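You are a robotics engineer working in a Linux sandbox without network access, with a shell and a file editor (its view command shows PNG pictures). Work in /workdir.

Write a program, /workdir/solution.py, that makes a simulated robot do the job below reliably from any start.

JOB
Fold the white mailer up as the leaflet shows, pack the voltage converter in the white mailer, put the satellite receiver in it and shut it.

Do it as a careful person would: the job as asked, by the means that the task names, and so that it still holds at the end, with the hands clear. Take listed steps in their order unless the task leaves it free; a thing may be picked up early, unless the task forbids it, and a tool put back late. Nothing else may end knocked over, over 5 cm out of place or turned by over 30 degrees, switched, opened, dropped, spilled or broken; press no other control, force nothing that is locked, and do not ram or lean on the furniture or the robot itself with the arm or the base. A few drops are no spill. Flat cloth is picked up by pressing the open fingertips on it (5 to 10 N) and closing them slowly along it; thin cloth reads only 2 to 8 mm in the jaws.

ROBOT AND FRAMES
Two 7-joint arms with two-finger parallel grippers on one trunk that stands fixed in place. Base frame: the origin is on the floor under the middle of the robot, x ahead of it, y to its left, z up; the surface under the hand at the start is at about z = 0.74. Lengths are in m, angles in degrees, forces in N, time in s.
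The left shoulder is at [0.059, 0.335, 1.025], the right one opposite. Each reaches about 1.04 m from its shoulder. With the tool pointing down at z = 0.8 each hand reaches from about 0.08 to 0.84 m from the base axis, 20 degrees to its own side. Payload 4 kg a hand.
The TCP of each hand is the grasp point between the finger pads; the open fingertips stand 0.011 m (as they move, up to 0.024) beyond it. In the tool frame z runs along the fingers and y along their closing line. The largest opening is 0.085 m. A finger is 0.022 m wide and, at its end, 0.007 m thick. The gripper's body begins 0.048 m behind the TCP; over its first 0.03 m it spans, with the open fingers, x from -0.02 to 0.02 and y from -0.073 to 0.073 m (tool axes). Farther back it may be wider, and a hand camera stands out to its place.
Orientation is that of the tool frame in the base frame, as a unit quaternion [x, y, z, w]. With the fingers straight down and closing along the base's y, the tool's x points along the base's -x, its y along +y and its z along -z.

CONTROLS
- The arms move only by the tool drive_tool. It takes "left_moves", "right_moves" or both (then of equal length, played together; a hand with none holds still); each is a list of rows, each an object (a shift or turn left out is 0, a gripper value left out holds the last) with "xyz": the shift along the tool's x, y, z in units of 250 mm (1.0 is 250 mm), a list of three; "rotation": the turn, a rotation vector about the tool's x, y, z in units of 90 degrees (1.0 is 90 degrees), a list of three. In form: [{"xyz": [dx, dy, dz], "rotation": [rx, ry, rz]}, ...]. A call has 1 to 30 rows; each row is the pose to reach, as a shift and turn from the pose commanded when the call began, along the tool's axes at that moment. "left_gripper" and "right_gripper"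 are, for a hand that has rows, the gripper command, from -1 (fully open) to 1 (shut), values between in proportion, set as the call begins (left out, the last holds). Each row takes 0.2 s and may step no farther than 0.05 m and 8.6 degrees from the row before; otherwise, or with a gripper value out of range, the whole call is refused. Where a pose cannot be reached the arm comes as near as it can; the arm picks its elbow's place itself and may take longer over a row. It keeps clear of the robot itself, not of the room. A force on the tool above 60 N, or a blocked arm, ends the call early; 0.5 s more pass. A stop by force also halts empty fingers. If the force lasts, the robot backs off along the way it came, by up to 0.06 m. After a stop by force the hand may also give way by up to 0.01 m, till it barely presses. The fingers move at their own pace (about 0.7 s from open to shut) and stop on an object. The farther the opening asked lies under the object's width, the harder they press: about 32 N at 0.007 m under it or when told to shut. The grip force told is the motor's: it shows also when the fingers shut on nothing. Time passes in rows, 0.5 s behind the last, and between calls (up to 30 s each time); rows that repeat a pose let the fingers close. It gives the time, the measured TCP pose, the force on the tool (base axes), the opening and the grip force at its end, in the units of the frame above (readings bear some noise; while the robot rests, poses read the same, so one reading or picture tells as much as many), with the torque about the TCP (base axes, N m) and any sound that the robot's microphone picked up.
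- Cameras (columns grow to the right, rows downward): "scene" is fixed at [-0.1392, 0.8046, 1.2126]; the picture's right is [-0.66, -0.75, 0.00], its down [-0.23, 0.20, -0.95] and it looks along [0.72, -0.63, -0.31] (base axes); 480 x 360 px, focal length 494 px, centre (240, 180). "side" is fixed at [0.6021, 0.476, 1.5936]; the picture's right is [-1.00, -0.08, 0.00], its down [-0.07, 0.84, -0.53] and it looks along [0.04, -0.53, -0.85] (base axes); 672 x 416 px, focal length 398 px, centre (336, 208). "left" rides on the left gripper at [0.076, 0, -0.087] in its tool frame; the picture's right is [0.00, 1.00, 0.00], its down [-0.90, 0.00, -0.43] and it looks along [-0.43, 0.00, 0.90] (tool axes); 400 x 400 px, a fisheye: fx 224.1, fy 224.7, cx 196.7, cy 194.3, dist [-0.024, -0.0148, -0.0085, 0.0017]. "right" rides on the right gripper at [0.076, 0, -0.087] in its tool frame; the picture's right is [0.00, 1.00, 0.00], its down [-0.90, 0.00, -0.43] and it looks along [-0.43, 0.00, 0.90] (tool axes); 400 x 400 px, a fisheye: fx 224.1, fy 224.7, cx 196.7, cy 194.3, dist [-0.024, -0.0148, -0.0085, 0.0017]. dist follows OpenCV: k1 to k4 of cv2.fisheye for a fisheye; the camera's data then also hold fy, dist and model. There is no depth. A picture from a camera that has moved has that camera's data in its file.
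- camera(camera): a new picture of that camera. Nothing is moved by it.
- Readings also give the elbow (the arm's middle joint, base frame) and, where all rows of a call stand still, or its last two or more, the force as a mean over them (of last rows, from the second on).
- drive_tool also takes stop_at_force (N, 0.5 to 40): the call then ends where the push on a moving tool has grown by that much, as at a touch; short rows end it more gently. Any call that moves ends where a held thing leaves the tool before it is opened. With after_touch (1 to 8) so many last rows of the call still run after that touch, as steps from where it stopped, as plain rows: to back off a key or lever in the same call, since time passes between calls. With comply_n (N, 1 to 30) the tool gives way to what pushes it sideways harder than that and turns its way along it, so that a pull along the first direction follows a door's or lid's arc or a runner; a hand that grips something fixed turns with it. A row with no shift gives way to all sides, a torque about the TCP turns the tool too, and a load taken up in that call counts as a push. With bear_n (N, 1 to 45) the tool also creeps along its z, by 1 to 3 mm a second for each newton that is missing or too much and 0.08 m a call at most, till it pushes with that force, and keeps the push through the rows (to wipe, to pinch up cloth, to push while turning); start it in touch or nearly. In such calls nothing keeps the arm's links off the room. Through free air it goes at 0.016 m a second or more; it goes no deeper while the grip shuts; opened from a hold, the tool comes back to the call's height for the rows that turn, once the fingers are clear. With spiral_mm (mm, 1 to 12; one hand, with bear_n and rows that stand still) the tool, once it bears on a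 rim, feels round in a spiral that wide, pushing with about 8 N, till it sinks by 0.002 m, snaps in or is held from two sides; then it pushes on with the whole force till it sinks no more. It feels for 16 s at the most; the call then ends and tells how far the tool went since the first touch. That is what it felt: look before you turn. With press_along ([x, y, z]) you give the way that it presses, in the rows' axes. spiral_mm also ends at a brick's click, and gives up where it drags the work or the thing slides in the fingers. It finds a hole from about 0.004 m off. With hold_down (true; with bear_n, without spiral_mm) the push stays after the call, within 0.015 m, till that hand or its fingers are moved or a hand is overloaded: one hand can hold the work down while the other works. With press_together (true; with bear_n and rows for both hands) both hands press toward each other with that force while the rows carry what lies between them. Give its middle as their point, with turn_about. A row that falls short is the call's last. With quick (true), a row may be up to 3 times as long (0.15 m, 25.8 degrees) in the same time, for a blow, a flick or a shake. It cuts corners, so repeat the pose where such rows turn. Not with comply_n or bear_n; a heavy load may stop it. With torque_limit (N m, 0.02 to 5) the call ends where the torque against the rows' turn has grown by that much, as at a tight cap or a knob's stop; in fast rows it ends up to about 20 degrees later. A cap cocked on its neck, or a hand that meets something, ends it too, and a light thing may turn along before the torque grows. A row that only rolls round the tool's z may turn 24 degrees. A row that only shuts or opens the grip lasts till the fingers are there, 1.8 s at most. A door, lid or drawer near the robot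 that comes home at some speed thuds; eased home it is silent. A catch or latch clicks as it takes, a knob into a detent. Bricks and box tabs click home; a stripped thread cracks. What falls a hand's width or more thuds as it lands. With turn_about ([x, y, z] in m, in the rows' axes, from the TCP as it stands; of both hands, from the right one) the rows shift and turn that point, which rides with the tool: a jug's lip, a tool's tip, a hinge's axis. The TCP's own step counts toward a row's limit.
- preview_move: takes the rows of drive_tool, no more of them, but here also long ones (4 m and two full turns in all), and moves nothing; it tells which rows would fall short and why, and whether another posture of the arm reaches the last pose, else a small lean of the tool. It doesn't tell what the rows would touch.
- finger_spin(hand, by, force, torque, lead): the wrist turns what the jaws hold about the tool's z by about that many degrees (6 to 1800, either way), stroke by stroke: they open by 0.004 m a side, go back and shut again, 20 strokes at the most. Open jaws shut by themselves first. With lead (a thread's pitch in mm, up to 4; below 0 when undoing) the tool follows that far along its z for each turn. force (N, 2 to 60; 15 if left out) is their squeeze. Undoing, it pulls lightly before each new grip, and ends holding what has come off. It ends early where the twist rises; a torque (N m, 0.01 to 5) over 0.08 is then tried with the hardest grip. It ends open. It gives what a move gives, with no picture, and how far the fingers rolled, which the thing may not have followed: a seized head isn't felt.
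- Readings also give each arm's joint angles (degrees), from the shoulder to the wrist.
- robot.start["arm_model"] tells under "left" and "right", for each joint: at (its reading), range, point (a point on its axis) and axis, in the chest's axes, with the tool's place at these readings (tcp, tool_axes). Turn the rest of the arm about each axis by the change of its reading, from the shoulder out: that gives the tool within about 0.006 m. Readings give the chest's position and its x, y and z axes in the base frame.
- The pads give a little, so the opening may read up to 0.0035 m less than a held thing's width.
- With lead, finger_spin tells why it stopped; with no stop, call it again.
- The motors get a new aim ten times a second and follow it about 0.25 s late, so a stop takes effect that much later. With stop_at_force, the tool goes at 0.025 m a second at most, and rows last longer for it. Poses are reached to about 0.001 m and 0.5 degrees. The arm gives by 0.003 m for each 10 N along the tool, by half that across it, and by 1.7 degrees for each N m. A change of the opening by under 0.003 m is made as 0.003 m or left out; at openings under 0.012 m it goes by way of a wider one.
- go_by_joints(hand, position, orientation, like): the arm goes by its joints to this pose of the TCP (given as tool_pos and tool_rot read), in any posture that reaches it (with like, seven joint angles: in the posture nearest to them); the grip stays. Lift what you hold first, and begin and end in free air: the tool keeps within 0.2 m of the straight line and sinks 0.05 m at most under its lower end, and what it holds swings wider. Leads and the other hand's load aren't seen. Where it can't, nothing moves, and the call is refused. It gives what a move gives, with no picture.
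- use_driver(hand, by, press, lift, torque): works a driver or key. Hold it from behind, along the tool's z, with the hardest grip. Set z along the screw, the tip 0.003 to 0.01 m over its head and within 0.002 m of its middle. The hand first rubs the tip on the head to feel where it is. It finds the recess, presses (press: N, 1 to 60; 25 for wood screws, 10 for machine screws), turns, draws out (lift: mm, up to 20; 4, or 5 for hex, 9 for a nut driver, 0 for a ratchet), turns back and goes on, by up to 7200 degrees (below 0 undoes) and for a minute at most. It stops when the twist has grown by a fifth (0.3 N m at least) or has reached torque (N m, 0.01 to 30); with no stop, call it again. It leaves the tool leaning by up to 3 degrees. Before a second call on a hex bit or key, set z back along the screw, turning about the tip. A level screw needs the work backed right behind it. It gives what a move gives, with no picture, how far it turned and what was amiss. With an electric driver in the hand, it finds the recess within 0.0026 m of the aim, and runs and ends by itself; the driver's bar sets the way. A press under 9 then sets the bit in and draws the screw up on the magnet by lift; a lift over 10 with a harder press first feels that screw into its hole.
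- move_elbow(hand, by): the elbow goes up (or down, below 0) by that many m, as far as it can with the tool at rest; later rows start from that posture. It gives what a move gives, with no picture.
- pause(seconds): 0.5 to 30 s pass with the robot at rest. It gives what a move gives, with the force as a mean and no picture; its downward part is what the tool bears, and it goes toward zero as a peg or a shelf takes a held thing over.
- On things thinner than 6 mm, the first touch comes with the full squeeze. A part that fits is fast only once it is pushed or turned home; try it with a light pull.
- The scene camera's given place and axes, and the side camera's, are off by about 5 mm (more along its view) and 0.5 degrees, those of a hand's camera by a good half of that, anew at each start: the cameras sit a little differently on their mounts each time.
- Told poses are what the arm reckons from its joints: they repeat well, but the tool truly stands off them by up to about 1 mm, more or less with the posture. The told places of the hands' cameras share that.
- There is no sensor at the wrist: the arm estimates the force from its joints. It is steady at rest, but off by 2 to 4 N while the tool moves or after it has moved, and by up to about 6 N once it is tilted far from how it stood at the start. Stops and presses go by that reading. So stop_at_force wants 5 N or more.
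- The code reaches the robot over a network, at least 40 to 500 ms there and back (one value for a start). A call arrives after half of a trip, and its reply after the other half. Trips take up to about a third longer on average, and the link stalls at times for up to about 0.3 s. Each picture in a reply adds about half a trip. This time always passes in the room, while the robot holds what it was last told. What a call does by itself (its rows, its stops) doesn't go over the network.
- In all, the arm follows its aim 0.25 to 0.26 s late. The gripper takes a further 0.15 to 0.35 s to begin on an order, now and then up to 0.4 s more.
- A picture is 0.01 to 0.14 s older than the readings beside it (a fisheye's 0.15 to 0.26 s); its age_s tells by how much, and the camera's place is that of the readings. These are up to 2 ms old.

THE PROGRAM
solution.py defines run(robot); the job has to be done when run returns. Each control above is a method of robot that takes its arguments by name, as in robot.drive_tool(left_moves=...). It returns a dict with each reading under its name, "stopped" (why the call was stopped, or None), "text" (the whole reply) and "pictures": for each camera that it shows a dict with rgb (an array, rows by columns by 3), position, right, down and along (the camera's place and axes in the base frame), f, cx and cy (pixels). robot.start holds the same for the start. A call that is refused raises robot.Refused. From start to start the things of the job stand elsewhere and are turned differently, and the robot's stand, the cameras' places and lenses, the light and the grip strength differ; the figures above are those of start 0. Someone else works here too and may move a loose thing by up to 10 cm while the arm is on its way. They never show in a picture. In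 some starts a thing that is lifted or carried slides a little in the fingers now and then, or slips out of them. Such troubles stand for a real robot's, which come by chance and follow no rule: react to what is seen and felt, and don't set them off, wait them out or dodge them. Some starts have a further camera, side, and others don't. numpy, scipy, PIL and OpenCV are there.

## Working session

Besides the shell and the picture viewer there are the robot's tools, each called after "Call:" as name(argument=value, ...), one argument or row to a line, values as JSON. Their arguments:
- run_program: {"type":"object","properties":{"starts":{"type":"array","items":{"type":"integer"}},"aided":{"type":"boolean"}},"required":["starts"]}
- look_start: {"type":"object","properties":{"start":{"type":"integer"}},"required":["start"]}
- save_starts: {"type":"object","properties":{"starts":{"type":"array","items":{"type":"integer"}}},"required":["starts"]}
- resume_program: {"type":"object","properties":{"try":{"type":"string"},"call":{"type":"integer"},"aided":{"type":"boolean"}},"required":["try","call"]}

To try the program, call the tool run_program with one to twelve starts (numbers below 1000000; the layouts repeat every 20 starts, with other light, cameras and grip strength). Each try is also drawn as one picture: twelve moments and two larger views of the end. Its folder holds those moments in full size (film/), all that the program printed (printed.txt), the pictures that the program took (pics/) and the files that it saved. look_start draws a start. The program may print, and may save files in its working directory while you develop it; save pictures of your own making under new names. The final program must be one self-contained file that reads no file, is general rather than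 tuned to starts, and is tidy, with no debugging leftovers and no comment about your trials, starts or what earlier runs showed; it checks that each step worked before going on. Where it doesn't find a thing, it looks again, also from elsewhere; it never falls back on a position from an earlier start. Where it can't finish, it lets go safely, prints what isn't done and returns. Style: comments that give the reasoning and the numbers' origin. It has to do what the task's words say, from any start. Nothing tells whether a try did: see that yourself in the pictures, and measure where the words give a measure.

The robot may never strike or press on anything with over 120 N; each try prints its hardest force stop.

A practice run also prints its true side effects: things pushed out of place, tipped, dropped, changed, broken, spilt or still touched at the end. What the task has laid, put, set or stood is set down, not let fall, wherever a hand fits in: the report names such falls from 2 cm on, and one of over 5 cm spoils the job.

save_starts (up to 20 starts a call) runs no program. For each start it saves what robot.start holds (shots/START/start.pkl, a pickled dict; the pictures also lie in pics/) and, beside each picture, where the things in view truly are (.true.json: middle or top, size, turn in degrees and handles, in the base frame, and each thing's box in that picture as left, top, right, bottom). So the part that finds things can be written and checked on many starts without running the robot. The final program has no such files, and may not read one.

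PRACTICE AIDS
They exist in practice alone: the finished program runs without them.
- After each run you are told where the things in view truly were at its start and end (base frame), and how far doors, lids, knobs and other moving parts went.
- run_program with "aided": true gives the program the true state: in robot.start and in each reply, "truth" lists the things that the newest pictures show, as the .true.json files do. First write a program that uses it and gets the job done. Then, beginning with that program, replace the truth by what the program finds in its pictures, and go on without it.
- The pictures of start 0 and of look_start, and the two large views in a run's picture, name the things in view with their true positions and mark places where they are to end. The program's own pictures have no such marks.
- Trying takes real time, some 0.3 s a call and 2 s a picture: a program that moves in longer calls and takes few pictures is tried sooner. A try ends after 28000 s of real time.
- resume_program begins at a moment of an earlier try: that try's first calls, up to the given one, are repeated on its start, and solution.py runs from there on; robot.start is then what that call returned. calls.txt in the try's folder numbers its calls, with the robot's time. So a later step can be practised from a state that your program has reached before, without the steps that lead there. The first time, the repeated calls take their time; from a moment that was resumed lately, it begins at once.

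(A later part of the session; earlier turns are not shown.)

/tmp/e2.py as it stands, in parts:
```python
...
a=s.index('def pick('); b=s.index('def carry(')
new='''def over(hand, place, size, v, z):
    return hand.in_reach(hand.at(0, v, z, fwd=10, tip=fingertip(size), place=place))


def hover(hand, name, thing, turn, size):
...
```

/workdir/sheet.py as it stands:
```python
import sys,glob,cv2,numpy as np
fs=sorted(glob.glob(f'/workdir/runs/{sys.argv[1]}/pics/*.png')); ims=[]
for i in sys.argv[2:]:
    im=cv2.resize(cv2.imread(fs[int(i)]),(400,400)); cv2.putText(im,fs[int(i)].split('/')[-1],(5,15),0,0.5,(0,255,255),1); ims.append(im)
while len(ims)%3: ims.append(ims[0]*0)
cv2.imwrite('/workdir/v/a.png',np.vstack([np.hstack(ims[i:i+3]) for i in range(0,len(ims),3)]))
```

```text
truly, parts that move: white mailer lid turns from 90 (shut) to 0 (open) degrees: -0 at the start, -4 to 91.3 on the way, 91.3 at the end; white mailer back wall turns from 90 (shut) to 0 (open) degrees: -0 at the start, -0 to 91.3 on the way, 91.2 at the end; white mailer right inner wall turns from 90 (shut) to 0 (open) degrees: 0 at the start, 0 to 109 on the way, 87.9 at the end; white mailer left lid wing turns from 90 (shut) to 0 (open) degrees: 0 at the start, -1.5 to 172 on the way, 91.8 at the end; white mailer left back ear turns from 90 (shut) to 0 (open) degrees: 0 at the start, -1 to 168.3 on the way, 89.5 at the end; white mailer tuck flap turns from 90 (shut) to 0 (open) degrees: -0 at the start, -0.8 to 118.5 on the way, 88.3 at the end; white mailer right lid wing turns from 90 (shut) to 0 (open) degrees: 0 at the start, 0 to 172 on the way, 92.8 at the end; white mailer right wall top turns from 90 (shut) to 0 (open) degrees: 0 at the start, 0 to 99 on the way, 91.4 at the end
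The mailer is folded, packed and shut.

start 113: the program ran to its end; ended at 757 s after 352 calls; force stops 0; side effects: none; picture: runs/099_start113/film.png
truly, at the start (base frame, m): white mailer middle [0.373, 0.066, 0.741], turned -85.0 degrees; voltage converter middle [0.327, -0.341, 0.761], turned -43.0 degrees; white mailer inside top [0.377, 0.067, 0.743], turned -85.0 degrees; satellite receiver middle [0.392, -0.272, 0.761], turned -43.0 degrees; white mailer back wall middle [0.458, 0.073, 0.741], turned to -0.0 degrees (shut 90.0, open 0.0); white mailer right back ear middle [0.465, -0.04, 0.741], turned to 0.0 degrees (shut 90.0, open 0.0); white mailer lid middle [0.54, 0.08, 0.741], turned to -0.0 degrees (shut 90.0, open 0.0); white mailer right lid wing middle [0.549, -0.024, 0.741], turned to 0.0 degrees (shut 90.0, open 0.0); white mailer right outer wall middle [0.383, -0.057, 0.741], turned to -0.0 degrees (shut 90.0, open 0.0); white mailer left back ear middle [0.447, 0.186, 0.741], turned to 0.0 degrees (shut 90.0, open 0.0); white mailer right wall top middle [0.386, -0.091, 0.741], turned to 0.0 degrees (shut 90.0, open 0.0); white mailer left lid wing middle [0.532, 0.184, 0.741], turned to 0.0 degrees (shut 90.0, open 0.0); white mailer tuck flap middle [0.619, 0.086, 0.741], turned to -0.0 degrees (shut 90.0, open 0.0); white mailer front wall middle [0.29, 0.06, 0.741], turned to 0.0 degrees (shut 90.0, open 0.0); white mailer left outer wall middle [0.363, 0.19, 0.741], turned to -0.0 degrees (shut 90.0, open 0.0); white mailer right inner wall middle [0.389, -0.124, 0.741], turned to 0.0 degrees (shut 90.0, open 0.0)
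truly, at the end (base frame, m): white mailer middle [0.457, 0.022, 0.741], turned -90.0 degrees; voltage converter middle [0.461, 0.061, 0.752], turned 0.0 degrees; white mailer inside top [0.461, 0.022, 0.743], turned -90.0 degrees; satellite receiver middle [0.458, -0.001, 0.752], turned -1.0 degrees; white mailer left wall top middle [0.457, 0.112, 0.803], turned to 89.5 degrees (shut 90.0, open 0.0); white mailer right wall top middle [0.456, -0.068, 0.802], turned to 91.8 degrees (shut 90.0, open 0.0); white mailer lid middle [0.457, 0.022, 0.8], turned to 91.3 degrees (shut 90.0, open 0.0); white mailer left lid wing middle [0.458, 0.103, 0.778], turned to 92.9 degrees (shut 90.0, open 0.0); white mailer right lid wing middle [0.457, -0.059, 0.778], turned to 92.8 degrees (shut 90.0, open 0.0); white mailer left back ear middle [0.486, 0.112, 0.77], turned to 89.5 degrees (shut 90.0, open 0.0); white mailer right back ear middle [0.486, -0.068, 0.77], turned to 89.5 degrees (shut 90.0, open 0.0); white mailer left inner wall middle [0.457, 0.108, 0.773], turned to 89.8 degrees (shut 90.0, open 0.0); white mailer left outer wall middle [0.457, 0.115, 0.772], turned to 89.5 degrees (shut 90.0, open 0.0); white mailer right outer wall middle [0.456, -0.072, 0.772], turned to 89.6 degrees (shut 90.0, open 0.0); white mailer right inner wall middle [0.456, -0.064, 0.772], turned to 87.5 degrees (shut 90.0, open 0.0); white mailer left front ear middle [0.426, 0.112, 0.771], turned to 89.5 degrees (shut 90.0, open 0.0)
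truly, parts that move: white mailer back wall turns from 90 (shut) to 0 (open) degrees: -0 at the start, -0 to 94.6 on the way, 91.2 at the end; white mailer right back ear turns from 90 (shut) to 0 (open) degrees: 0 at the start, -1.1 to 168.7 on the way, 89.5 at the end; white mailer lid turns from 90 (shut) to 0 (open) degrees: -0 at the start, -6.1 to 91.3 on the way, 91.3 at the end; white mailer right lid wing turns from 90 (shut) to 0 (open) degrees: 0 at the start, -1.1 to 172 on the way, 92.8 at the end; white mailer right outer wall turns from 90 (shut) to 0 (open) degrees: -0 at the start, -0 to 101.1 on the way, 89.6 at the end; white mailer left back ear turns from 90 (shut) to 0 (open) degrees: 0 at the start, -2.1 to 168.5 on the way, 89.5 at the end; white mailer right wall top turns from 90 (shut) to 0 (open) degrees: 0 at the start, 0 to 94.9 on the way, 91.8 at the end; white mailer left lid wing turns from 90 (shut) to 0 (open) degrees: 0 at the start, -1 to 172 on the way, 92.9 at the end
The mailer is folded, packed and shut.

start 114: the program ran to its end; ended at 727 s after 349 calls; force stops 0; side effects: none; picture: runs/099_start114/film.png
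truly, at the start (base frame, m): white mailer middle [0.352, 0.044, 0.741], turned -126.0 degrees; voltage converter middle [0.43, -0.382, 0.761], turned 1.0 degrees; white mailer inside top [0.355, 0.042, 0.743], turned -126.0 degrees; satellite receiver middle [0.427, -0.288, 0.761], turned 1.0 degrees; white mailer left back ear middle [0.486, 0.087, 0.741], turned to 0.0 degrees (shut 90.0, open 0.0); white mailer back wall middle [0.42, -0.006, 0.741], turned to -0.0 degrees (shut 90.0, open 0.0); white mailer left lid wing middle [0.549, 0.029, 0.741], turned to 0.0 degrees (shut 90.0, open 0.0); white mailer left outer wall middle [0.425, 0.144, 0.741], turned to -0.0 degrees (shut 90.0, open 0.0); white mailer lid middle [0.487, -0.055, 0.741], turned to -0.0 degrees (shut 90.0, open 0.0); white mailer left wall top middle [0.445, 0.172, 0.741], turned to 0.0 degrees (shut 90.0, open 0.0); small work board middle [0.428, -0.335, 0.746], turned 1.0 degrees; white mailer left inner wall middle [0.465, 0.198, 0.741], turned to 0.0 degrees (shut 90.0, open 0.0); white mailer left front ear middle [0.352, 0.185, 0.741], turned to -0.0 degrees (shut 90.0, open 0.0); white mailer tuck flap middle [0.551, -0.102, 0.741], turned to -0.0 degrees (shut 90.0, open 0.0); white mailer right back ear middle [0.352, -0.096, 0.741], turned to 0.0 degrees (shut 90.0, open 0.0); white mailer front wall middle [0.284, 0.094, 0.741], turned to 0.0 degrees (shut 90.0, open 0.0)
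truly, at the end (base frame, m): white mailer middle [0.458, 0.021, 0.741], turned -90.0 degrees; voltage converter middle [0.461, 0.061, 0.752], turned 180.0 degrees; white mailer inside top [0.462, 0.021, 0.743], turned -90.0 degrees; satellite receiver middle [0.46, -0.001, 0.752], turned 179.0 degrees; white mailer left wall top middle [0.459, 0.111, 0.803], turned to 89.6 degrees (shut 90.0, open 0.0); white mailer right wall top middle [0.458, -0.069, 0.802], turned to 90.9 degrees (shut 90.0, open 0.0); white mailer lid middle [0.459, 0.021, 0.8], turned to 91.4 degrees (shut 90.0, open 0.0); white mailer left lid wing middle [0.46, 0.102, 0.778], turned to 92.2 degrees (shut 90.0, open 0.0); white mailer right lid wing middle [0.459, -0.06, 0.778], turned to 92.2 degrees (shut 90.0, open 0.0); white mailer left back ear middle [0.489, 0.111, 0.77], turned to 89.5 degrees (shut 90.0, open 0.0); white mailer right back ear middle [0.487, -0.07, 0.77], turned to 89.5 degrees (shut 90.0, open 0.0); white mailer left inner wall middle [0.459, 0.107, 0.773], turned to 89.8 degrees (shut 90.0, open 0.0); white mailer left outer wall middle [0.459, 0.114, 0.772], turned to 89.5 degrees (shut 90.0, open 0.0); white mailer right outer wall middle [0.458, -0.073, 0.772], turned to 89.6 degrees (shut 90.0, open 0.0); white mailer right inner wall middle [0.458, -0.066, 0.772], turned to 88.5 degrees (shut 90.0, open 0.0); white mailer left front ear middle [0.428, 0.111, 0.771], turned to 89.5 degrees (shut 90.0, open 0.0)
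truly, parts that move: white mailer left back ear turns from 90 (shut) to 0 (open) degrees: 0 at the start, -2 to 168.5 on the way, 89.5 at the end; white mailer back wall turns from 90 (shut) to 0 (open) degrees: -0 at the start, -0 to 94.7 on the way, 91.2 at the end; white mailer left lid wing turns from 90 (shut) to 0 (open) degrees: 0 at the start, -0.3 to 172 on the way, 92.2 at the end; white mailer left outer wall turns from 90 (shut) to 0 (open) degrees: -0 at the start, -0 to 90.4 on the way, 89.5 at the end; white mailer lid turns from 90 (shut) to 0 (open) degrees: -0 at the start, -5.8 to 91.4 on the way, 91.4 at the end; white mailer left wall top turns from 90 (shut) to 0 (open) degrees: 0 at the start, -0.5 to 99.1 on the way, 89.6 at the end; white mailer left inner wall turns from 90 (shut) to 0 (open) degrees: 0 at the start, 0 to 110.3 on the way, 89.8 at the end; white mailer left front ear turns from 90 (shut) to 0 (open) degrees: -0 at the start, -1 to 171 on the way, 89.5 at the end
The mailer is folded, packed and shut.

start 115: the program ran to its end; ended at 637 s after 321 calls; force stops 0; side effects: none; picture: runs/099_start115/film.png
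truly, at the start (base frame, m): white mailer middle [0.376, 0.112, 0.741], turned -67.0 degrees; voltage converter middle [0.342, -0.322, 0.761], turned -79.0 degrees; white mailer inside top [0.379, 0.113, 0.743], turned -67.0 degrees; satellite receiver middle [0.434, -0.304, 0.761], turned -79.0 degrees; white mailer lid middle [0.529, 0.178, 0.741], turned to -0.0 degrees (shut 90.0, open 0.0); white mailer right lid wing middle [0.571, 0.083, 0.741], turned to 0.0 degrees (shut 90.0, open 0.0); white mailer back wall middle [0.453, 0.145, 0.741], turned to -0.0 degrees (shut 90.0, open 0.0); white mailer right back ear middle [0.497, 0.04, 0.741], turned to 0.0 degrees (shut 90.0, open 0.0); white mailer tuck flap middle [0.602, 0.21, 0.741], turned to -0.0 degrees (shut 90.0, open 0.0); small work board middle [0.388, -0.313, 0.746], turned -79.0 degrees; white mailer left lid wing middle [0.488, 0.274, 0.741], turned to 0.0 degrees (shut 90.0, open 0.0); white mailer right outer wall middle [0.425, -0.002, 0.741], turned to -0.0 degrees (shut 90.0, open 0.0); white mailer left back ear middle [0.407, 0.249, 0.741], turned to 0.0 degrees (shut 90.0, open 0.0); white mailer right wall top middle [0.438, -0.033, 0.741], turned to 0.0 degrees (shut 90.0, open 0.0); white mailer right inner wall middle [0.451, -0.064, 0.741], turned to 0.0 degrees (shut 90.0, open 0.0); white mailer left outer wall middle [0.326, 0.226, 0.741], turned to -0.0 degrees (shut 90.0, open 0.0)
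truly, at the end (base frame, m): white mailer middle [0.461, 0.02, 0.741], turned -90.0 degrees; voltage converter middle [0.464, 0.06, 0.752], turned 0.0 degrees; white mailer inside top [0.465, 0.02, 0.743], turned -90.0 degrees; satellite receiver middle [0.463, -0.005, 0.752], turned 0.0 degrees; white mailer left wall top middle [0.461, 0.11, 0.803], turned to 89.5 degrees (shut 90.0, open 0.0); white mailer right wall top middle [0.462, -0.07, 0.802], turned to 91.7 degrees (shut 90.0, open 0.0); white mailer lid middle [0.462, 0.02, 0.8], turned to 91.4 degrees (shut 90.0, open 0.0); white mailer right lid wing middle [0.463, -0.061, 0.778], turned to 91.5 degrees (shut 90.0, open 0.0); white mailer left lid wing middle [0.462, 0.101, 0.778], turned to 92.0 degrees (shut 90.0, open 0.0); white mailer left back ear middle [0.491, 0.11, 0.77], turned to 89.5 degrees (shut 90.0, open 0.0); white mailer right back ear middle [0.491, -0.07, 0.77], turned to 89.5 degrees (shut 90.0, open 0.0); white mailer left inner wall middle [0.461, 0.106, 0.773], turned to 89.8 degrees (shut 90.0, open 0.0); white mailer left outer wall middle [0.461, 0.114, 0.772], turned to 89.5 degrees (shut 90.0, open 0.0); white mailer right outer wall middle [0.462, -0.073, 0.772], turned to 89.6 degrees (shut 90.0, open 0.0); white mailer right inner wall middle [0.462, -0.066, 0.772], turned to 87.6 degrees (shut 90.0, open 0.0); white mailer right front ear middle [0.431, -0.07, 0.771], turned to 89.5 degrees (shut 90.0, open 0.0)
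truly, parts that move: white mailer lid turns from 90 (shut) to 0 (open) degrees: -0 at the start, -5.3 to 91.4 on the way, 91.4 at the end; white mailer right lid wing turns from 90 (shut) to 0 (open) degrees: 0 at the start, 0 to 171.8 on the way, 91.5 at the end; white mailer back wall turns from 90 (shut) to 0 (open) degrees: -0 at the start, -0 to 95 on the way, 91.2 at the end; white mailer right back ear turns from 90 (shut) to 0 (open) degrees: 0 at the start, -1.1 to 167.7 on the way, 89.5 at the end; white mailer tuck flap turns from 90 (shut) to 0 (open) degrees: -0 at the start, -0 to 115.3 on the way, 88.2 at the end; white mailer left lid wing turns from 90 (shut) to 0 (open) degrees: 0 at the start, 0 to 171.9 on the way, 92 at the end; white mailer right outer wall turns from 90 (shut) to 0 (open) degrees: -0 at the start, -0 to 101 on the way, 89.6 at the end; white mailer left back ear turns from 90 (shut) to 0 (open) degrees: 0 at the start, -2 to 167.1 on the way, 89.5 at the end
The mailer is folded, packed and shut.

start 116: the program ran to its end; ended at 619 s after 344 calls; force stops 0; side effects: none; picture: runs/099_start116/film.png
truly, at the start (base frame, m): white mailer middle [0.529, 0.061, 0.741], turned -129.0 degrees; voltage converter middle [0.687, -0.228, 0.761], turned -106.0 degrees; white mailer inside top [0.532, 0.059, 0.743], turned -129.0 degrees; satellite receiver middle [0.777, -0.254, 0.761], turned -106.0 degrees; white mailer left front ear middle [0.536, 0.202, 0.741], turned to -0.0 degrees (shut 90.0, open 0.0); white mailer front wall middle [0.464, 0.114, 0.741], turned to 0.0 degrees (shut 90.0, open 0.0); white mailer left outer wall middle [0.607, 0.158, 0.741], turned to -0.0 degrees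 (shut 90.0, open 0.0); white mailer left wall top middle [0.628, 0.184, 0.741], turned to 0.0 degrees (shut 90.0, open 0.0); white mailer left inner wall middle [0.649, 0.21, 0.741], turned to 0.0 degrees (shut 90.0, open 0.0); white mailer left back ear middle [0.665, 0.098, 0.741], turned to 0.0 degrees (shut 90.0, open 0.0); white mailer right front ear middle [0.393, 0.024, 0.741], turned to -0.0 degrees (shut 90.0, open 0.0); white mailer back wall middle [0.595, 0.008, 0.741], turned to -0.0 degrees (shut 90.0, open 0.0); white mailer right outer wall middle [0.452, -0.036, 0.741], turned to -0.0 degrees (shut 90.0, open 0.0); white mailer right lid wing middle [0.595, -0.125, 0.741], turned to 0.0 degrees (shut 90.0, open 0.0); white mailer right back ear middle [0.523, -0.08, 0.741], turned to 0.0 degrees (shut 90.0, open 0.0); white mailer right inner wall middle [0.41, -0.088, 0.741], turned to 0.0 degrees (shut 90.0, open 0.0)
truly, at the end (base frame, m): white mailer middle [0.507, 0.021, 0.741], turned -90.0 degrees; voltage converter middle [0.511, 0.063, 0.752], turned 0.0 degrees; white mailer inside top [0.511, 0.021, 0.743], turned -90.0 degrees; satellite receiver middle [0.508, -0.004, 0.752], turned -3.0 degrees; white mailer right wall top middle [0.507, -0.07, 0.802], turned to 91.1 degrees (shut 90.0, open 0.0); white mailer left wall top middle [0.507, 0.111, 0.803], turned to 88.9 degrees (shut 90.0, open 0.0); white mailer lid middle [0.507, 0.021, 0.8], turned to 91.3 degrees (shut 90.0, open 0.0); white mailer right lid wing middle [0.508, -0.06, 0.778], turned to 93.7 degrees (shut 90.0, open 0.0); white mailer left lid wing middle [0.508, 0.102, 0.778], turned to 90.7 degrees (shut 90.0, open 0.0); white mailer right back ear middle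 [0.536, -0.07, 0.77], turned to 89.5 degrees (shut 90.0, open 0.0); white mailer left back ear middle [0.537, 0.111, 0.77], turned to 89.5 degrees (shut 90.0, open 0.0); white mailer right outer wall middle [0.507, -0.073, 0.772], turned to 89.6 degrees (shut 90.0, open 0.0); white mailer right inner wall middle [0.507, -0.066, 0.772], turned to 88.2 degrees (shut 90.0, open 0.0); white mailer left inner wall middle [0.507, 0.107, 0.773], turned to 90.4 degrees (shut 90.0, open 0.0); white mailer left outer wall middle [0.507, 0.114, 0.772], turned to 89.5 degrees (shut 90.0, open 0.0); white mailer right front ear middle [0.476, -0.07, 0.771], turned to 89.5 degrees (shut 90.0, open 0.0)
truly, parts that move: white mailer left front ear turns from 90 (shut) to 0 (open) degrees: -0 at the start, -0 to 170.1 on the way, 89.5 at the end; white mailer front wall turns from 90 (shut) to 0 (open) degrees: 0 at the start, 0 to 133.5 on the way, 89.2 at the end; white mailer left outer wall turns from 90 (shut) to 0 (open) degrees: -0 at the start, -0 to 90.4 on the way, 89.5 at the end; white mailer left wall top turns from 90 (shut) to 0 (open) degrees: 0 at the start, -0.5 to 99.5 on the way, 88.9 at the end; white mailer left inner wall turns from 90 (shut) to 0 (open) degrees: 0 at the start, 0 to 109.4 on the way, 90.4 at the end; white mailer left back ear turns from 90 (shut) to 0 (open) degrees: 0 at the start, -2 to 167.6 on the way, 89.5 at the end; white mailer right front ear turns from 90 (shut) to 0 (open) degrees: -0 at the start, -0 to 168.8 on the way, 89.5 at the end; white mailer back wall turns from 90 (shut) to 0 (open) degrees: -0 at the start, -0 to 94.4 on the way, 91.2 at the end
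The mailer is folded, packed and shut.

start 117: the program ran to its end; ended at 610 s after 344 calls; force stops 0; side effects: none; picture: runs/099_start117/film.png
truly, at the start (base frame, m): white mailer middle [0.505, 0.076, 0.741], turned -126.0 degrees; voltage converter middle [0.537, -0.27, 0.761], turned 108.0 degrees; white mailer inside top [0.509, 0.074, 0.743], turned -126.0 degrees; satellite receiver middle [0.448, -0.3, 0.761], turned 108.0 degrees; white mailer front wall middle [0.437, 0.125, 0.741], turned to 0.0 degrees (shut 90.0, open 0.0); white mailer left front ear middle [0.505, 0.217, 0.741], turned to -0.0 degrees (shut 90.0, open 0.0); white mailer right front ear middle [0.371, 0.033, 0.741], turned to -0.0 degrees (shut 90.0, open 0.0); white mailer left outer wall middle [0.578, 0.176, 0.741], turned to -0.0 degrees (shut 90.0, open 0.0); small work board middle [0.492, -0.285, 0.746], turned 108.0 degrees; white mailer right outer wall middle [0.433, -0.024, 0.741], turned to -0.0 degrees (shut 90.0, open 0.0); white mailer right inner wall middle [0.393, -0.079, 0.741], turned to 0.0 degrees (shut 90.0, open 0.0); white mailer left wall top middle [0.598, 0.204, 0.741], turned to 0.0 degrees (shut 90.0, open 0.0); white mailer back wall middle [0.574, 0.026, 0.741], turned to -0.0 degrees (shut 90.0, open 0.0); white mailer right wall top middle [0.413, -0.052, 0.741], turned to 0.0 degrees (shut 90.0, open 0.0); white mailer left back ear middle [0.639, 0.119, 0.741], turned to 0.0 degrees (shut 90.0, open 0.0); white mailer left inner wall middle [0.617, 0.231, 0.741], turned to 0.0 degrees (shut 90.0, open 0.0)
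truly, at the end (base frame, m): white mailer middle [0.454, 0.022, 0.741], turned -90.0 degrees; voltage converter middle [0.459, 0.063, 0.752], turned 180.0 degrees; white mailer inside top [0.458, 0.022, 0.743], turned -90.0 degrees; satellite receiver middle [0.456, 0.002, 0.752], turned -180.0 degrees; white mailer right wall top middle [0.455, -0.068, 0.802], turned to 90.9 degrees (shut 90.0, open 0.0); white mailer left wall top middle [0.454, 0.112, 0.803], turned to 89.8 degrees (shut 90.0, open 0.0); white mailer lid middle [0.455, 0.022, 0.8], turned to 91.3 degrees (shut 90.0, open 0.0); white mailer right lid wing middle [0.456, -0.059, 0.778], turned to 91.8 degrees (shut 90.0, open 0.0); white mailer left lid wing middle [0.455, 0.103, 0.778], turned to 91.9 degrees (shut 90.0, open 0.0); white mailer right back ear middle [0.484, -0.068, 0.77], turned to 89.5 degrees (shut 90.0, open 0.0); white mailer left back ear middle [0.484, 0.112, 0.77], turned to 89.5 degrees (shut 90.0, open 0.0); white mailer right inner wall middle [0.455, -0.065, 0.772], turned to 88.4 degrees (shut 90.0, open 0.0); white mailer right outer wall middle [0.455, -0.072, 0.772], turned to 89.6 degrees (shut 90.0, open 0.0); white mailer left outer wall middle [0.454, 0.115, 0.772], turned to 89.5 degrees (shut 90.0, open 0.0); white mailer left inner wall middle [0.454, 0.108, 0.773], turned to 89.6 degrees (shut 90.0, open 0.0); white mailer right front ear middle [0.424, -0.068, 0.771], turned to 89.5 degrees (shut 90.0, open 0.0)
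truly, parts that move: white mailer front wall turns from 90 (shut) to 0 (open) degrees: 0 at the start, 0 to 134.2 on the way, 89.2 at the end; white mailer left front ear turns from 90 (shut) to 0 (open) degrees: -0 at the start, -0.1 to 169.9 on the way, 89.5 at the end; white mailer right front ear turns from 90 (shut) to 0 (open) degrees: -0 at the start, -0.1 to 168.6 on the way, 89.5 at the end; white mailer left outer wall turns from 90 (shut) to 0 (open) degrees: -0 at the start, -0.1 to 90.4 on the way, 89.5 at the end; white mailer right outer wall turns from 90 (shut) to 0 (open) degrees: -0 at the start, -0 to 102.5 on the way, 89.6 at the end; white mailer right inner wall turns from 90 (shut) to 0 (open) degrees: 0 at the start, 0 to 110.6 on the way, 88.4 at the end; white mailer left wall top turns from 90 (shut) to 0 (open) degrees: 0 at the start, -0.5 to 99.3 on the way, 89.8 at the end; white mailer back wall turns from 90 (shut) to 0 (open) degrees: -0 at the start, -0 to 93.2 on the way, 91.2 at the end
The mailer is folded, packed and shut.

start 118: the program ran to its end; ended at 606 s after 333 calls; force stops 0; side effects: none; picture: runs/099_start118/film.png
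truly, at the start (base frame, m): white mailer middle [0.419, 0.081, 0.741], turned -125.0 degrees; voltage converter middle [0.373, -0.324, 0.761], turned 40.0 degrees; white mailer inside top [0.423, 0.078, 0.743], turned -125.0 degrees; satellite receiver middle [0.312, -0.253, 0.761], turned 40.0 degrees; white mailer left back ear middle [0.552, 0.126, 0.741], turned to 0.0 degrees (shut 90.0, open 0.0); white mailer left outer wall middle [0.49, 0.182, 0.741], turned to -0.0 degrees (shut 90.0, open 0.0); white mailer left wall top middle [0.509, 0.21, 0.741], turned to 0.0 degrees (shut 90.0, open 0.0); white mailer left inner wall middle [0.528, 0.237, 0.741], turned to 0.0 degrees (shut 90.0, open 0.0); white mailer back wall middle [0.489, 0.032, 0.741], turned to -0.0 degrees (shut 90.0, open 0.0); white mailer left lid wing middle [0.617, 0.07, 0.741], turned to 0.0 degrees (shut 90.0, open 0.0); white mailer left front ear middle [0.416, 0.221, 0.741], turned to -0.0 degrees (shut 90.0, open 0.0); white mailer lid middle [0.557, -0.015, 0.741], turned to -0.0 degrees (shut 90.0, open 0.0); white mailer front wall middle [0.35, 0.129, 0.741], turned to 0.0 degrees (shut 90.0, open 0.0); small work board middle [0.343, -0.289, 0.746], turned 40.0 degrees; white mailer right lid wing middle [0.497, -0.101, 0.741], turned to 0.0 degrees (shut 90.0, open 0.0); white mailer tuck flap middle [0.622, -0.06, 0.741], turned to -0.0 degrees (shut 90.0, open 0.0)
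truly, at the end (base frame, m): white mailer middle [0.458, 0.02, 0.741], turned -90.0 degrees; voltage converter middle [0.466, 0.059, 0.752], turned -179.0 degrees; white mailer inside top [0.462, 0.02, 0.743], turned -90.0 degrees; satellite receiver middle [0.465, -0.002, 0.752], turned 180.0 degrees; white mailer right wall top middle [0.459, -0.07, 0.802], turned to 91.3 degrees (shut 90.0, open 0.0); white mailer left wall top middle [0.457, 0.11, 0.803], turned to 90.2 degrees (shut 90.0, open 0.0); white mailer lid middle [0.458, 0.02, 0.8], turned to 91.3 degrees (shut 90.0, open 0.0); white mailer right lid wing middle [0.46, -0.061, 0.778], turned to 92.2 degrees (shut 90.0, open 0.0); white mailer left lid wing middle [0.458, 0.101, 0.778], turned to 92.0 degrees (shut 90.0, open 0.0); white mailer right back ear middle [0.488, -0.07, 0.77], turned to 89.5 degrees (shut 90.0, open 0.0); white mailer left back ear middle [0.487, 0.11, 0.77], turned to 89.5 degrees (shut 90.0, open 0.0); white mailer right outer wall middle [0.459, -0.074, 0.772], turned to 89.6 degrees (shut 90.0, open 0.0); white mailer right inner wall middle [0.459, -0.067, 0.772], turned to 88.0 degrees (shut 90.0, open 0.0); white mailer left outer wall middle [0.457, 0.113, 0.772], turned to 89.5 degrees (shut 90.0, open 0.0); white mailer left inner wall middle [0.457, 0.106, 0.773], turned to 89.1 degrees (shut 90.0, open 0.0); white mailer left front ear middle [0.427, 0.11, 0.771], turned to 89.5 degrees (shut 90.0, open 0.0)
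truly, parts that move: white mailer left back ear turns from 90 (shut) to 0 (open) degrees: 0 at the start, -2 to 167.9 on the way, 89.5 at the end; white mailer left outer wall turns from 90 (shut) to 0 (open) degrees: -0 at the start, -0 to 90.4 on the way, 89.5 at the end; white mailer left wall top turns from 90 (shut) to 0 (open) degrees: 0 at the start, -0.5 to 99.3 on the way, 90.2 at the end; white mailer left inner wall turns from 90 (shut) to 0 (open) degrees: 0 at the start, 0 to 109.5 on the way, 89.1 at the end; white mailer back wall turns from 90 (shut) to 0 (open) degrees: -0 at the start, -0 to 94.8 on the way, 91.2 at the end; white mailer left lid wing turns from 90 (shut) to 0 (open) degrees: 0 at the start, 0 to 172 on the way, 92 at the end; white mailer left front ear turns from 90 (shut) to 0 (open) degrees: -0 at the start, -0.2 to 169.1 on the way, 89.5 at the end; white mailer lid turns from 90 (shut) to 0 (open) degrees: -0 at the start, -6.9 to 91.3 on the way, 91.3 at the end
The mailer is folded, packed and shut.

start 119: the program ran to its end; ended at 610 s after 330 calls; force stops 0; side effects: none; picture: runs/099_start119/film.png
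truly, at the start (base frame, m): white mailer middle [0.469, -0.017, 0.741], turned -119.0 degrees; voltage converter middle [0.63, -0.291, 0.761], turned -149.0 degrees; white mailer inside top [0.473, -0.019, 0.743], turned -119.0 degrees; satellite receiver middle [0.678, -0.371, 0.761], turned -149.0 degrees; white mailer left outer wall middle [0.53, 0.091, 0.741], turned to -0.0 degrees (shut 90.0, open 0.0); white mailer left wall top middle [0.546, 0.12, 0.741], turned to 0.0 degrees (shut 90.0, open 0.0); white mailer left inner wall middle [0.562, 0.15, 0.741], turned to 0.0 degrees (shut 90.0, open 0.0); white mailer left front ear middle [0.452, 0.122, 0.741], turned to -0.0 degrees (shut 90.0, open 0.0); white mailer left back ear middle [0.597, 0.041, 0.741], turned to 0.0 degrees (shut 90.0, open 0.0); white mailer front wall middle [0.396, 0.024, 0.741], turned to 0.0 degrees (shut 90.0, open 0.0); white mailer back wall middle [0.543, -0.059, 0.741], turned to -0.0 degrees (shut 90.0, open 0.0); white mailer left lid wing middle [0.667, -0.008, 0.741], turned to 0.0 degrees (shut 90.0, open 0.0); small work board middle [0.654, -0.331, 0.746], turned -149.0 degrees; white mailer lid middle [0.615, -0.099, 0.741], turned to -0.0 degrees (shut 90.0, open 0.0); white mailer right lid wing middle [0.565, -0.19, 0.741], turned to 0.0 degrees (shut 90.0, open 0.0); white mailer right back ear middle [0.486, -0.157, 0.741], turned to 0.0 degrees (shut 90.0, open 0.0)
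truly, at the end (base frame, m): white mailer middle [0.458, 0.021, 0.741], turned -89.0 degrees; voltage converter middle [0.464, 0.058, 0.752], turned 0.0 degrees; white mailer inside top [0.462, 0.021, 0.743], turned -89.0 degrees; white mailer left wall top middle [0.457, 0.112, 0.803], turned to 89.4 degrees (shut 90.0, open 0.0); white mailer right wall top middle [0.459, -0.069, 0.802], turned to 91.6 degrees (shut 90.0, open 0.0); white mailer lid middle [0.458, 0.021, 0.8], turned to 91.3 degrees (shut 90.0, open 0.0); white mailer left lid wing middle [0.458, 0.103, 0.778], turned to 91.5 degrees (shut 90.0, open 0.0); white mailer right lid wing middle [0.46, -0.06, 0.778], turned to 91.6 degrees (shut 90.0, open 0.0); white mailer left back ear middle [0.487, 0.112, 0.77], turned to 89.5 degrees (shut 90.0, open 0.0); white mailer right back ear middle [0.489, -0.069, 0.77], turned to 89.5 degrees (shut 90.0, open 0.0); white mailer left outer wall middle [0.457, 0.115, 0.772], turned to 89.5 degrees (shut 90.0, open 0.0); white mailer left inner wall middle [0.457, 0.108, 0.773], turned to 89.9 degrees (shut 90.0, open 0.0); white mailer right outer wall middle [0.459, -0.072, 0.772], turned to 89.6 degrees (shut 90.0, open 0.0); white mailer right inner wall middle [0.459, -0.065, 0.772], turned to 87.8 degrees (shut 90.0, open 0.0); white mailer left front ear middle [0.426, 0.111, 0.771], turned to 89.5 degrees (shut 90.0, open 0.0); white mailer right front ear middle [0.428, -0.069, 0.771], turned to 89.5 degrees (shut 90.0, open 0.0)
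truly, parts that move: white mailer left outer wall turns from 90 (shut) to 0 (open) degrees: -0 at the start, -0 to 90.4 on the way, 89.5 at the end; white mailer left wall top turns from 90 (shut) to 0 (open) degrees: 0 at the start, -0.5 to 99.4 on the way, 89.4 at the end; white mailer left inner wall turns from 90 (shut) to 0 (open) degrees: 0 at the start, 0 to 109.8 on the way, 89.9 at the end; white mailer left front ear turns from 90 (shut) to 0 (open) degrees: -0 at the start, -0.8 to 169.2 on the way, 89.5 at the end; white mailer left back ear turns from 90 (shut) to 0 (open) degrees: 0 at the start, -1.9 to 168.9 on the way, 89.5 at the end; white mailer front wall turns from 90 (shut) to 0 (open) degrees: 0 at the start, 0 to 134.7 on the way, 89.2 at the end; white mailer back wall turns from 90 (shut) to 0 (open) degrees: -0 at the start, -0 to 94 on the way, 91.2 at the end; white mailer left lid wing turns from 90 (shut) to 0 (open) degrees: 0 at the start, 0 to 172 on the way, 91.5 at the end
The mailer is folded, packed and shut.
```

```bash
cd /workdir && cmp solution.py final_v2.py && echo "solution.py is the tested build"; python sheet.py 099_start119 -9 -8 -7 -6 -5 -4 -3 -2 -1; python - <<'E'
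import cv2,numpy as np,glob
ims=[]
for s in range(110,120):
    im=cv2.imread(sorted(glob.glob(f'runs/099_start{s}/film/*.png'))[-1])
    im=cv2.resize(im,(480,300)); cv2.putText(im,str(s),(5,20),0,0.7,(0,255,255),2); ims.append(im)
ims+= [ims[0]*0]*2
cv2.imwrite('v/b.png',np.vstack([np.hstack(ims[i:i+3]) for i in range(0,12,3)]))
E
cat runs/099_start11*/printed.txt | sort | uniq -c
```

```text
solution.py is the tested build
     10 The mailer is folded, packed and shut.
```

View /workdir/v/a.png

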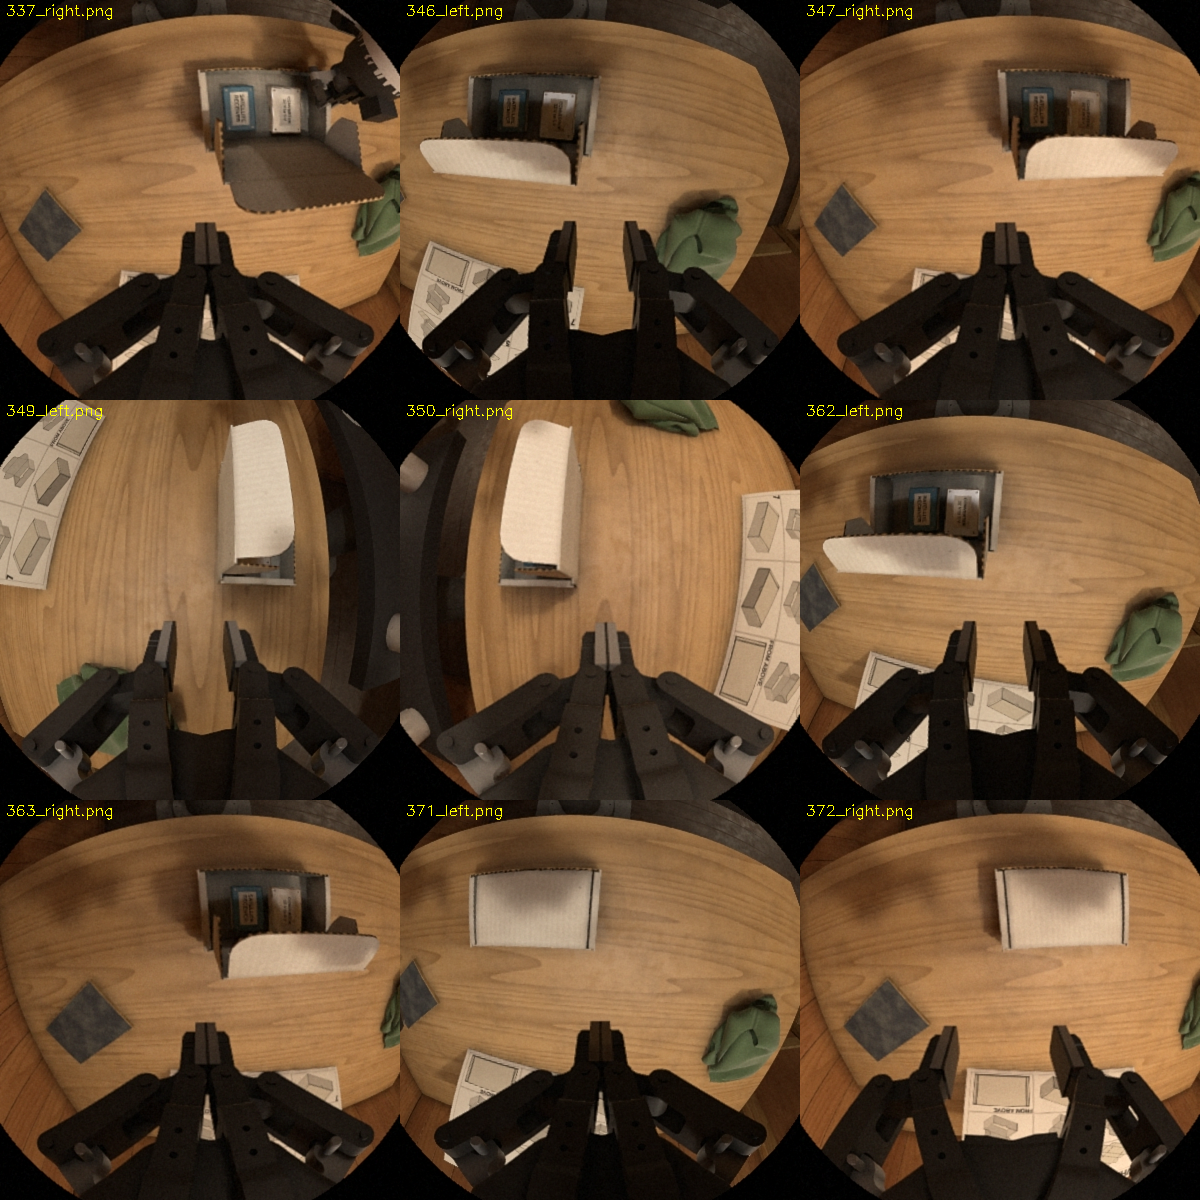

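View /workdir/v/b.png

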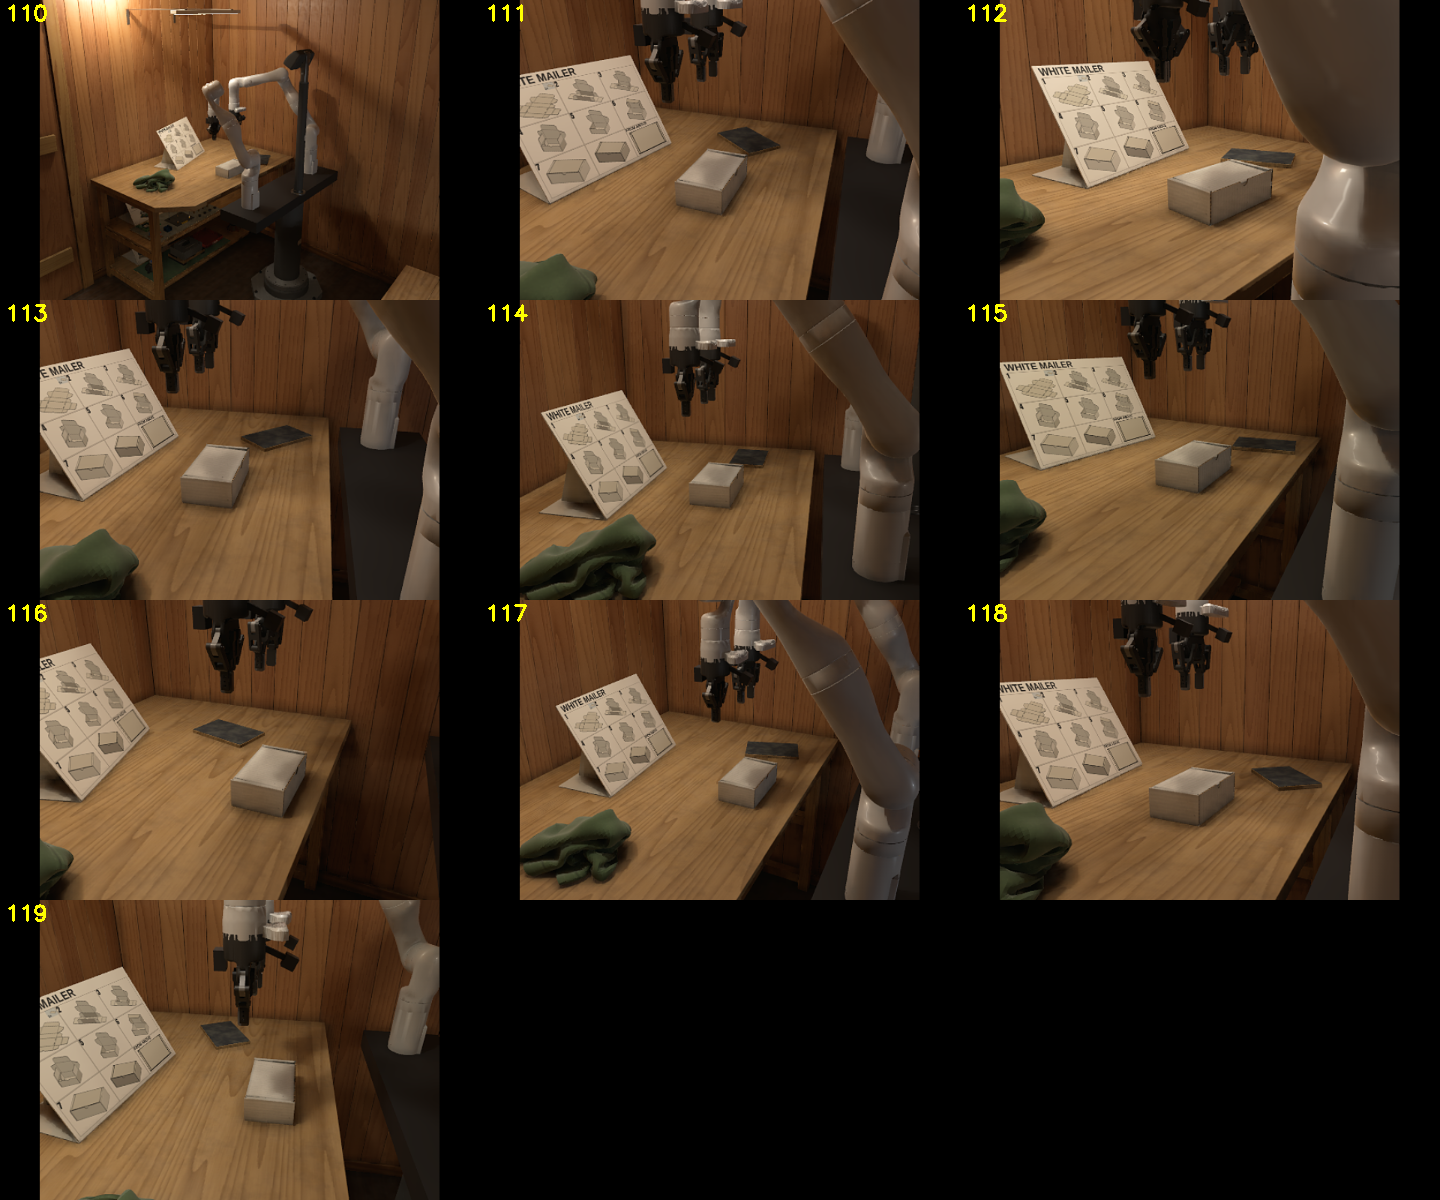

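```bash
cd /workdir && for s in 110 111 112 113 114 115 116 117 118 119; do f=runs/099_start$s/calls.txt; echo "$s: $(awk '{c[$4]++} END{for(k in c) printf "%s=%d ",k,c[k]}' $f) cam_dt=$(awk '$4=="camera"&&p=="camera"{s+=$2-t;n++}{p=$4;t=$2}END{printf "%.2f",s/n}' $f) joints_at=$(awk '$4=="go_by_joints"{printf "%s ",$1}' $f)"; done; grep -vhE '^[0-9]+ [0-9.]+ s (drive_tool|camera|go_by_joints)$' runs/099_start11*/calls.txt | head; python - <<'E'
import cv2,numpy as np,glob
for s in (113,):
    fs=sorted(glob.glob(f'runs/099_start{s}/pics/*right.png'))[1:]
    ims=[]
    for f in fs:
        im=cv2.resize(cv2.imread(f)[0:300,50:350],(190,190)); cv2.putText(im,f.split('/')[-1][:3],(3,14),0,0.5,(0,255,255),1); ims.append(im)
    while len(ims)%8: ims.append(ims[0]*0)
    cv2.imwrite('v/a.png',np.vstack([np.hstack(ims[i:i+8]) for i in range(0,len(ims),8)]))
E
```

```text
110: camera=64 drive_tool=247 go_by_joints=8  cam_dt=0.14 joints_at=1 2 198 201 217 223 226 242 
111: camera=66 drive_tool=251 go_by_joints=8  cam_dt=0.36 joints_at=1 2 204 207 223 229 232 248 
112: camera=68 drive_tool=245 go_by_joints=8  cam_dt=0.24 joints_at=1 2 200 203 219 225 228 244 
113: camera=75 drive_tool=265 go_by_joints=12  cam_dt=0.55 joints_at=1 2 198 201 216 219 222 231 247 253 256 273 
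114: camera=76 drive_tool=261 go_by_joints=12  cam_dt=0.42 joints_at=1 2 201 204 215 218 221 230 247 253 256 272 
115: camera=68 drive_tool=245 go_by_joints=8  cam_dt=0.32 joints_at=1 2 200 203 219 225 228 244 
116: camera=74 drive_tool=262 go_by_joints=8  cam_dt=0.09 joints_at=1 2 221 224 240 246 249 265 
117: camera=76 drive_tool=260 go_by_joints=8  cam_dt=0.08 joints_at=1 2 220 223 239 245 248 264 
118: camera=70 drive_tool=255 go_by_joints=8  cam_dt=0.09 joints_at=1 2 211 214 230 236 239 255 
119: camera=72 drive_tool=250 go_by_joints=8  cam_dt=0.07 joints_at=1 2 205 208 224 230 233 249 
```

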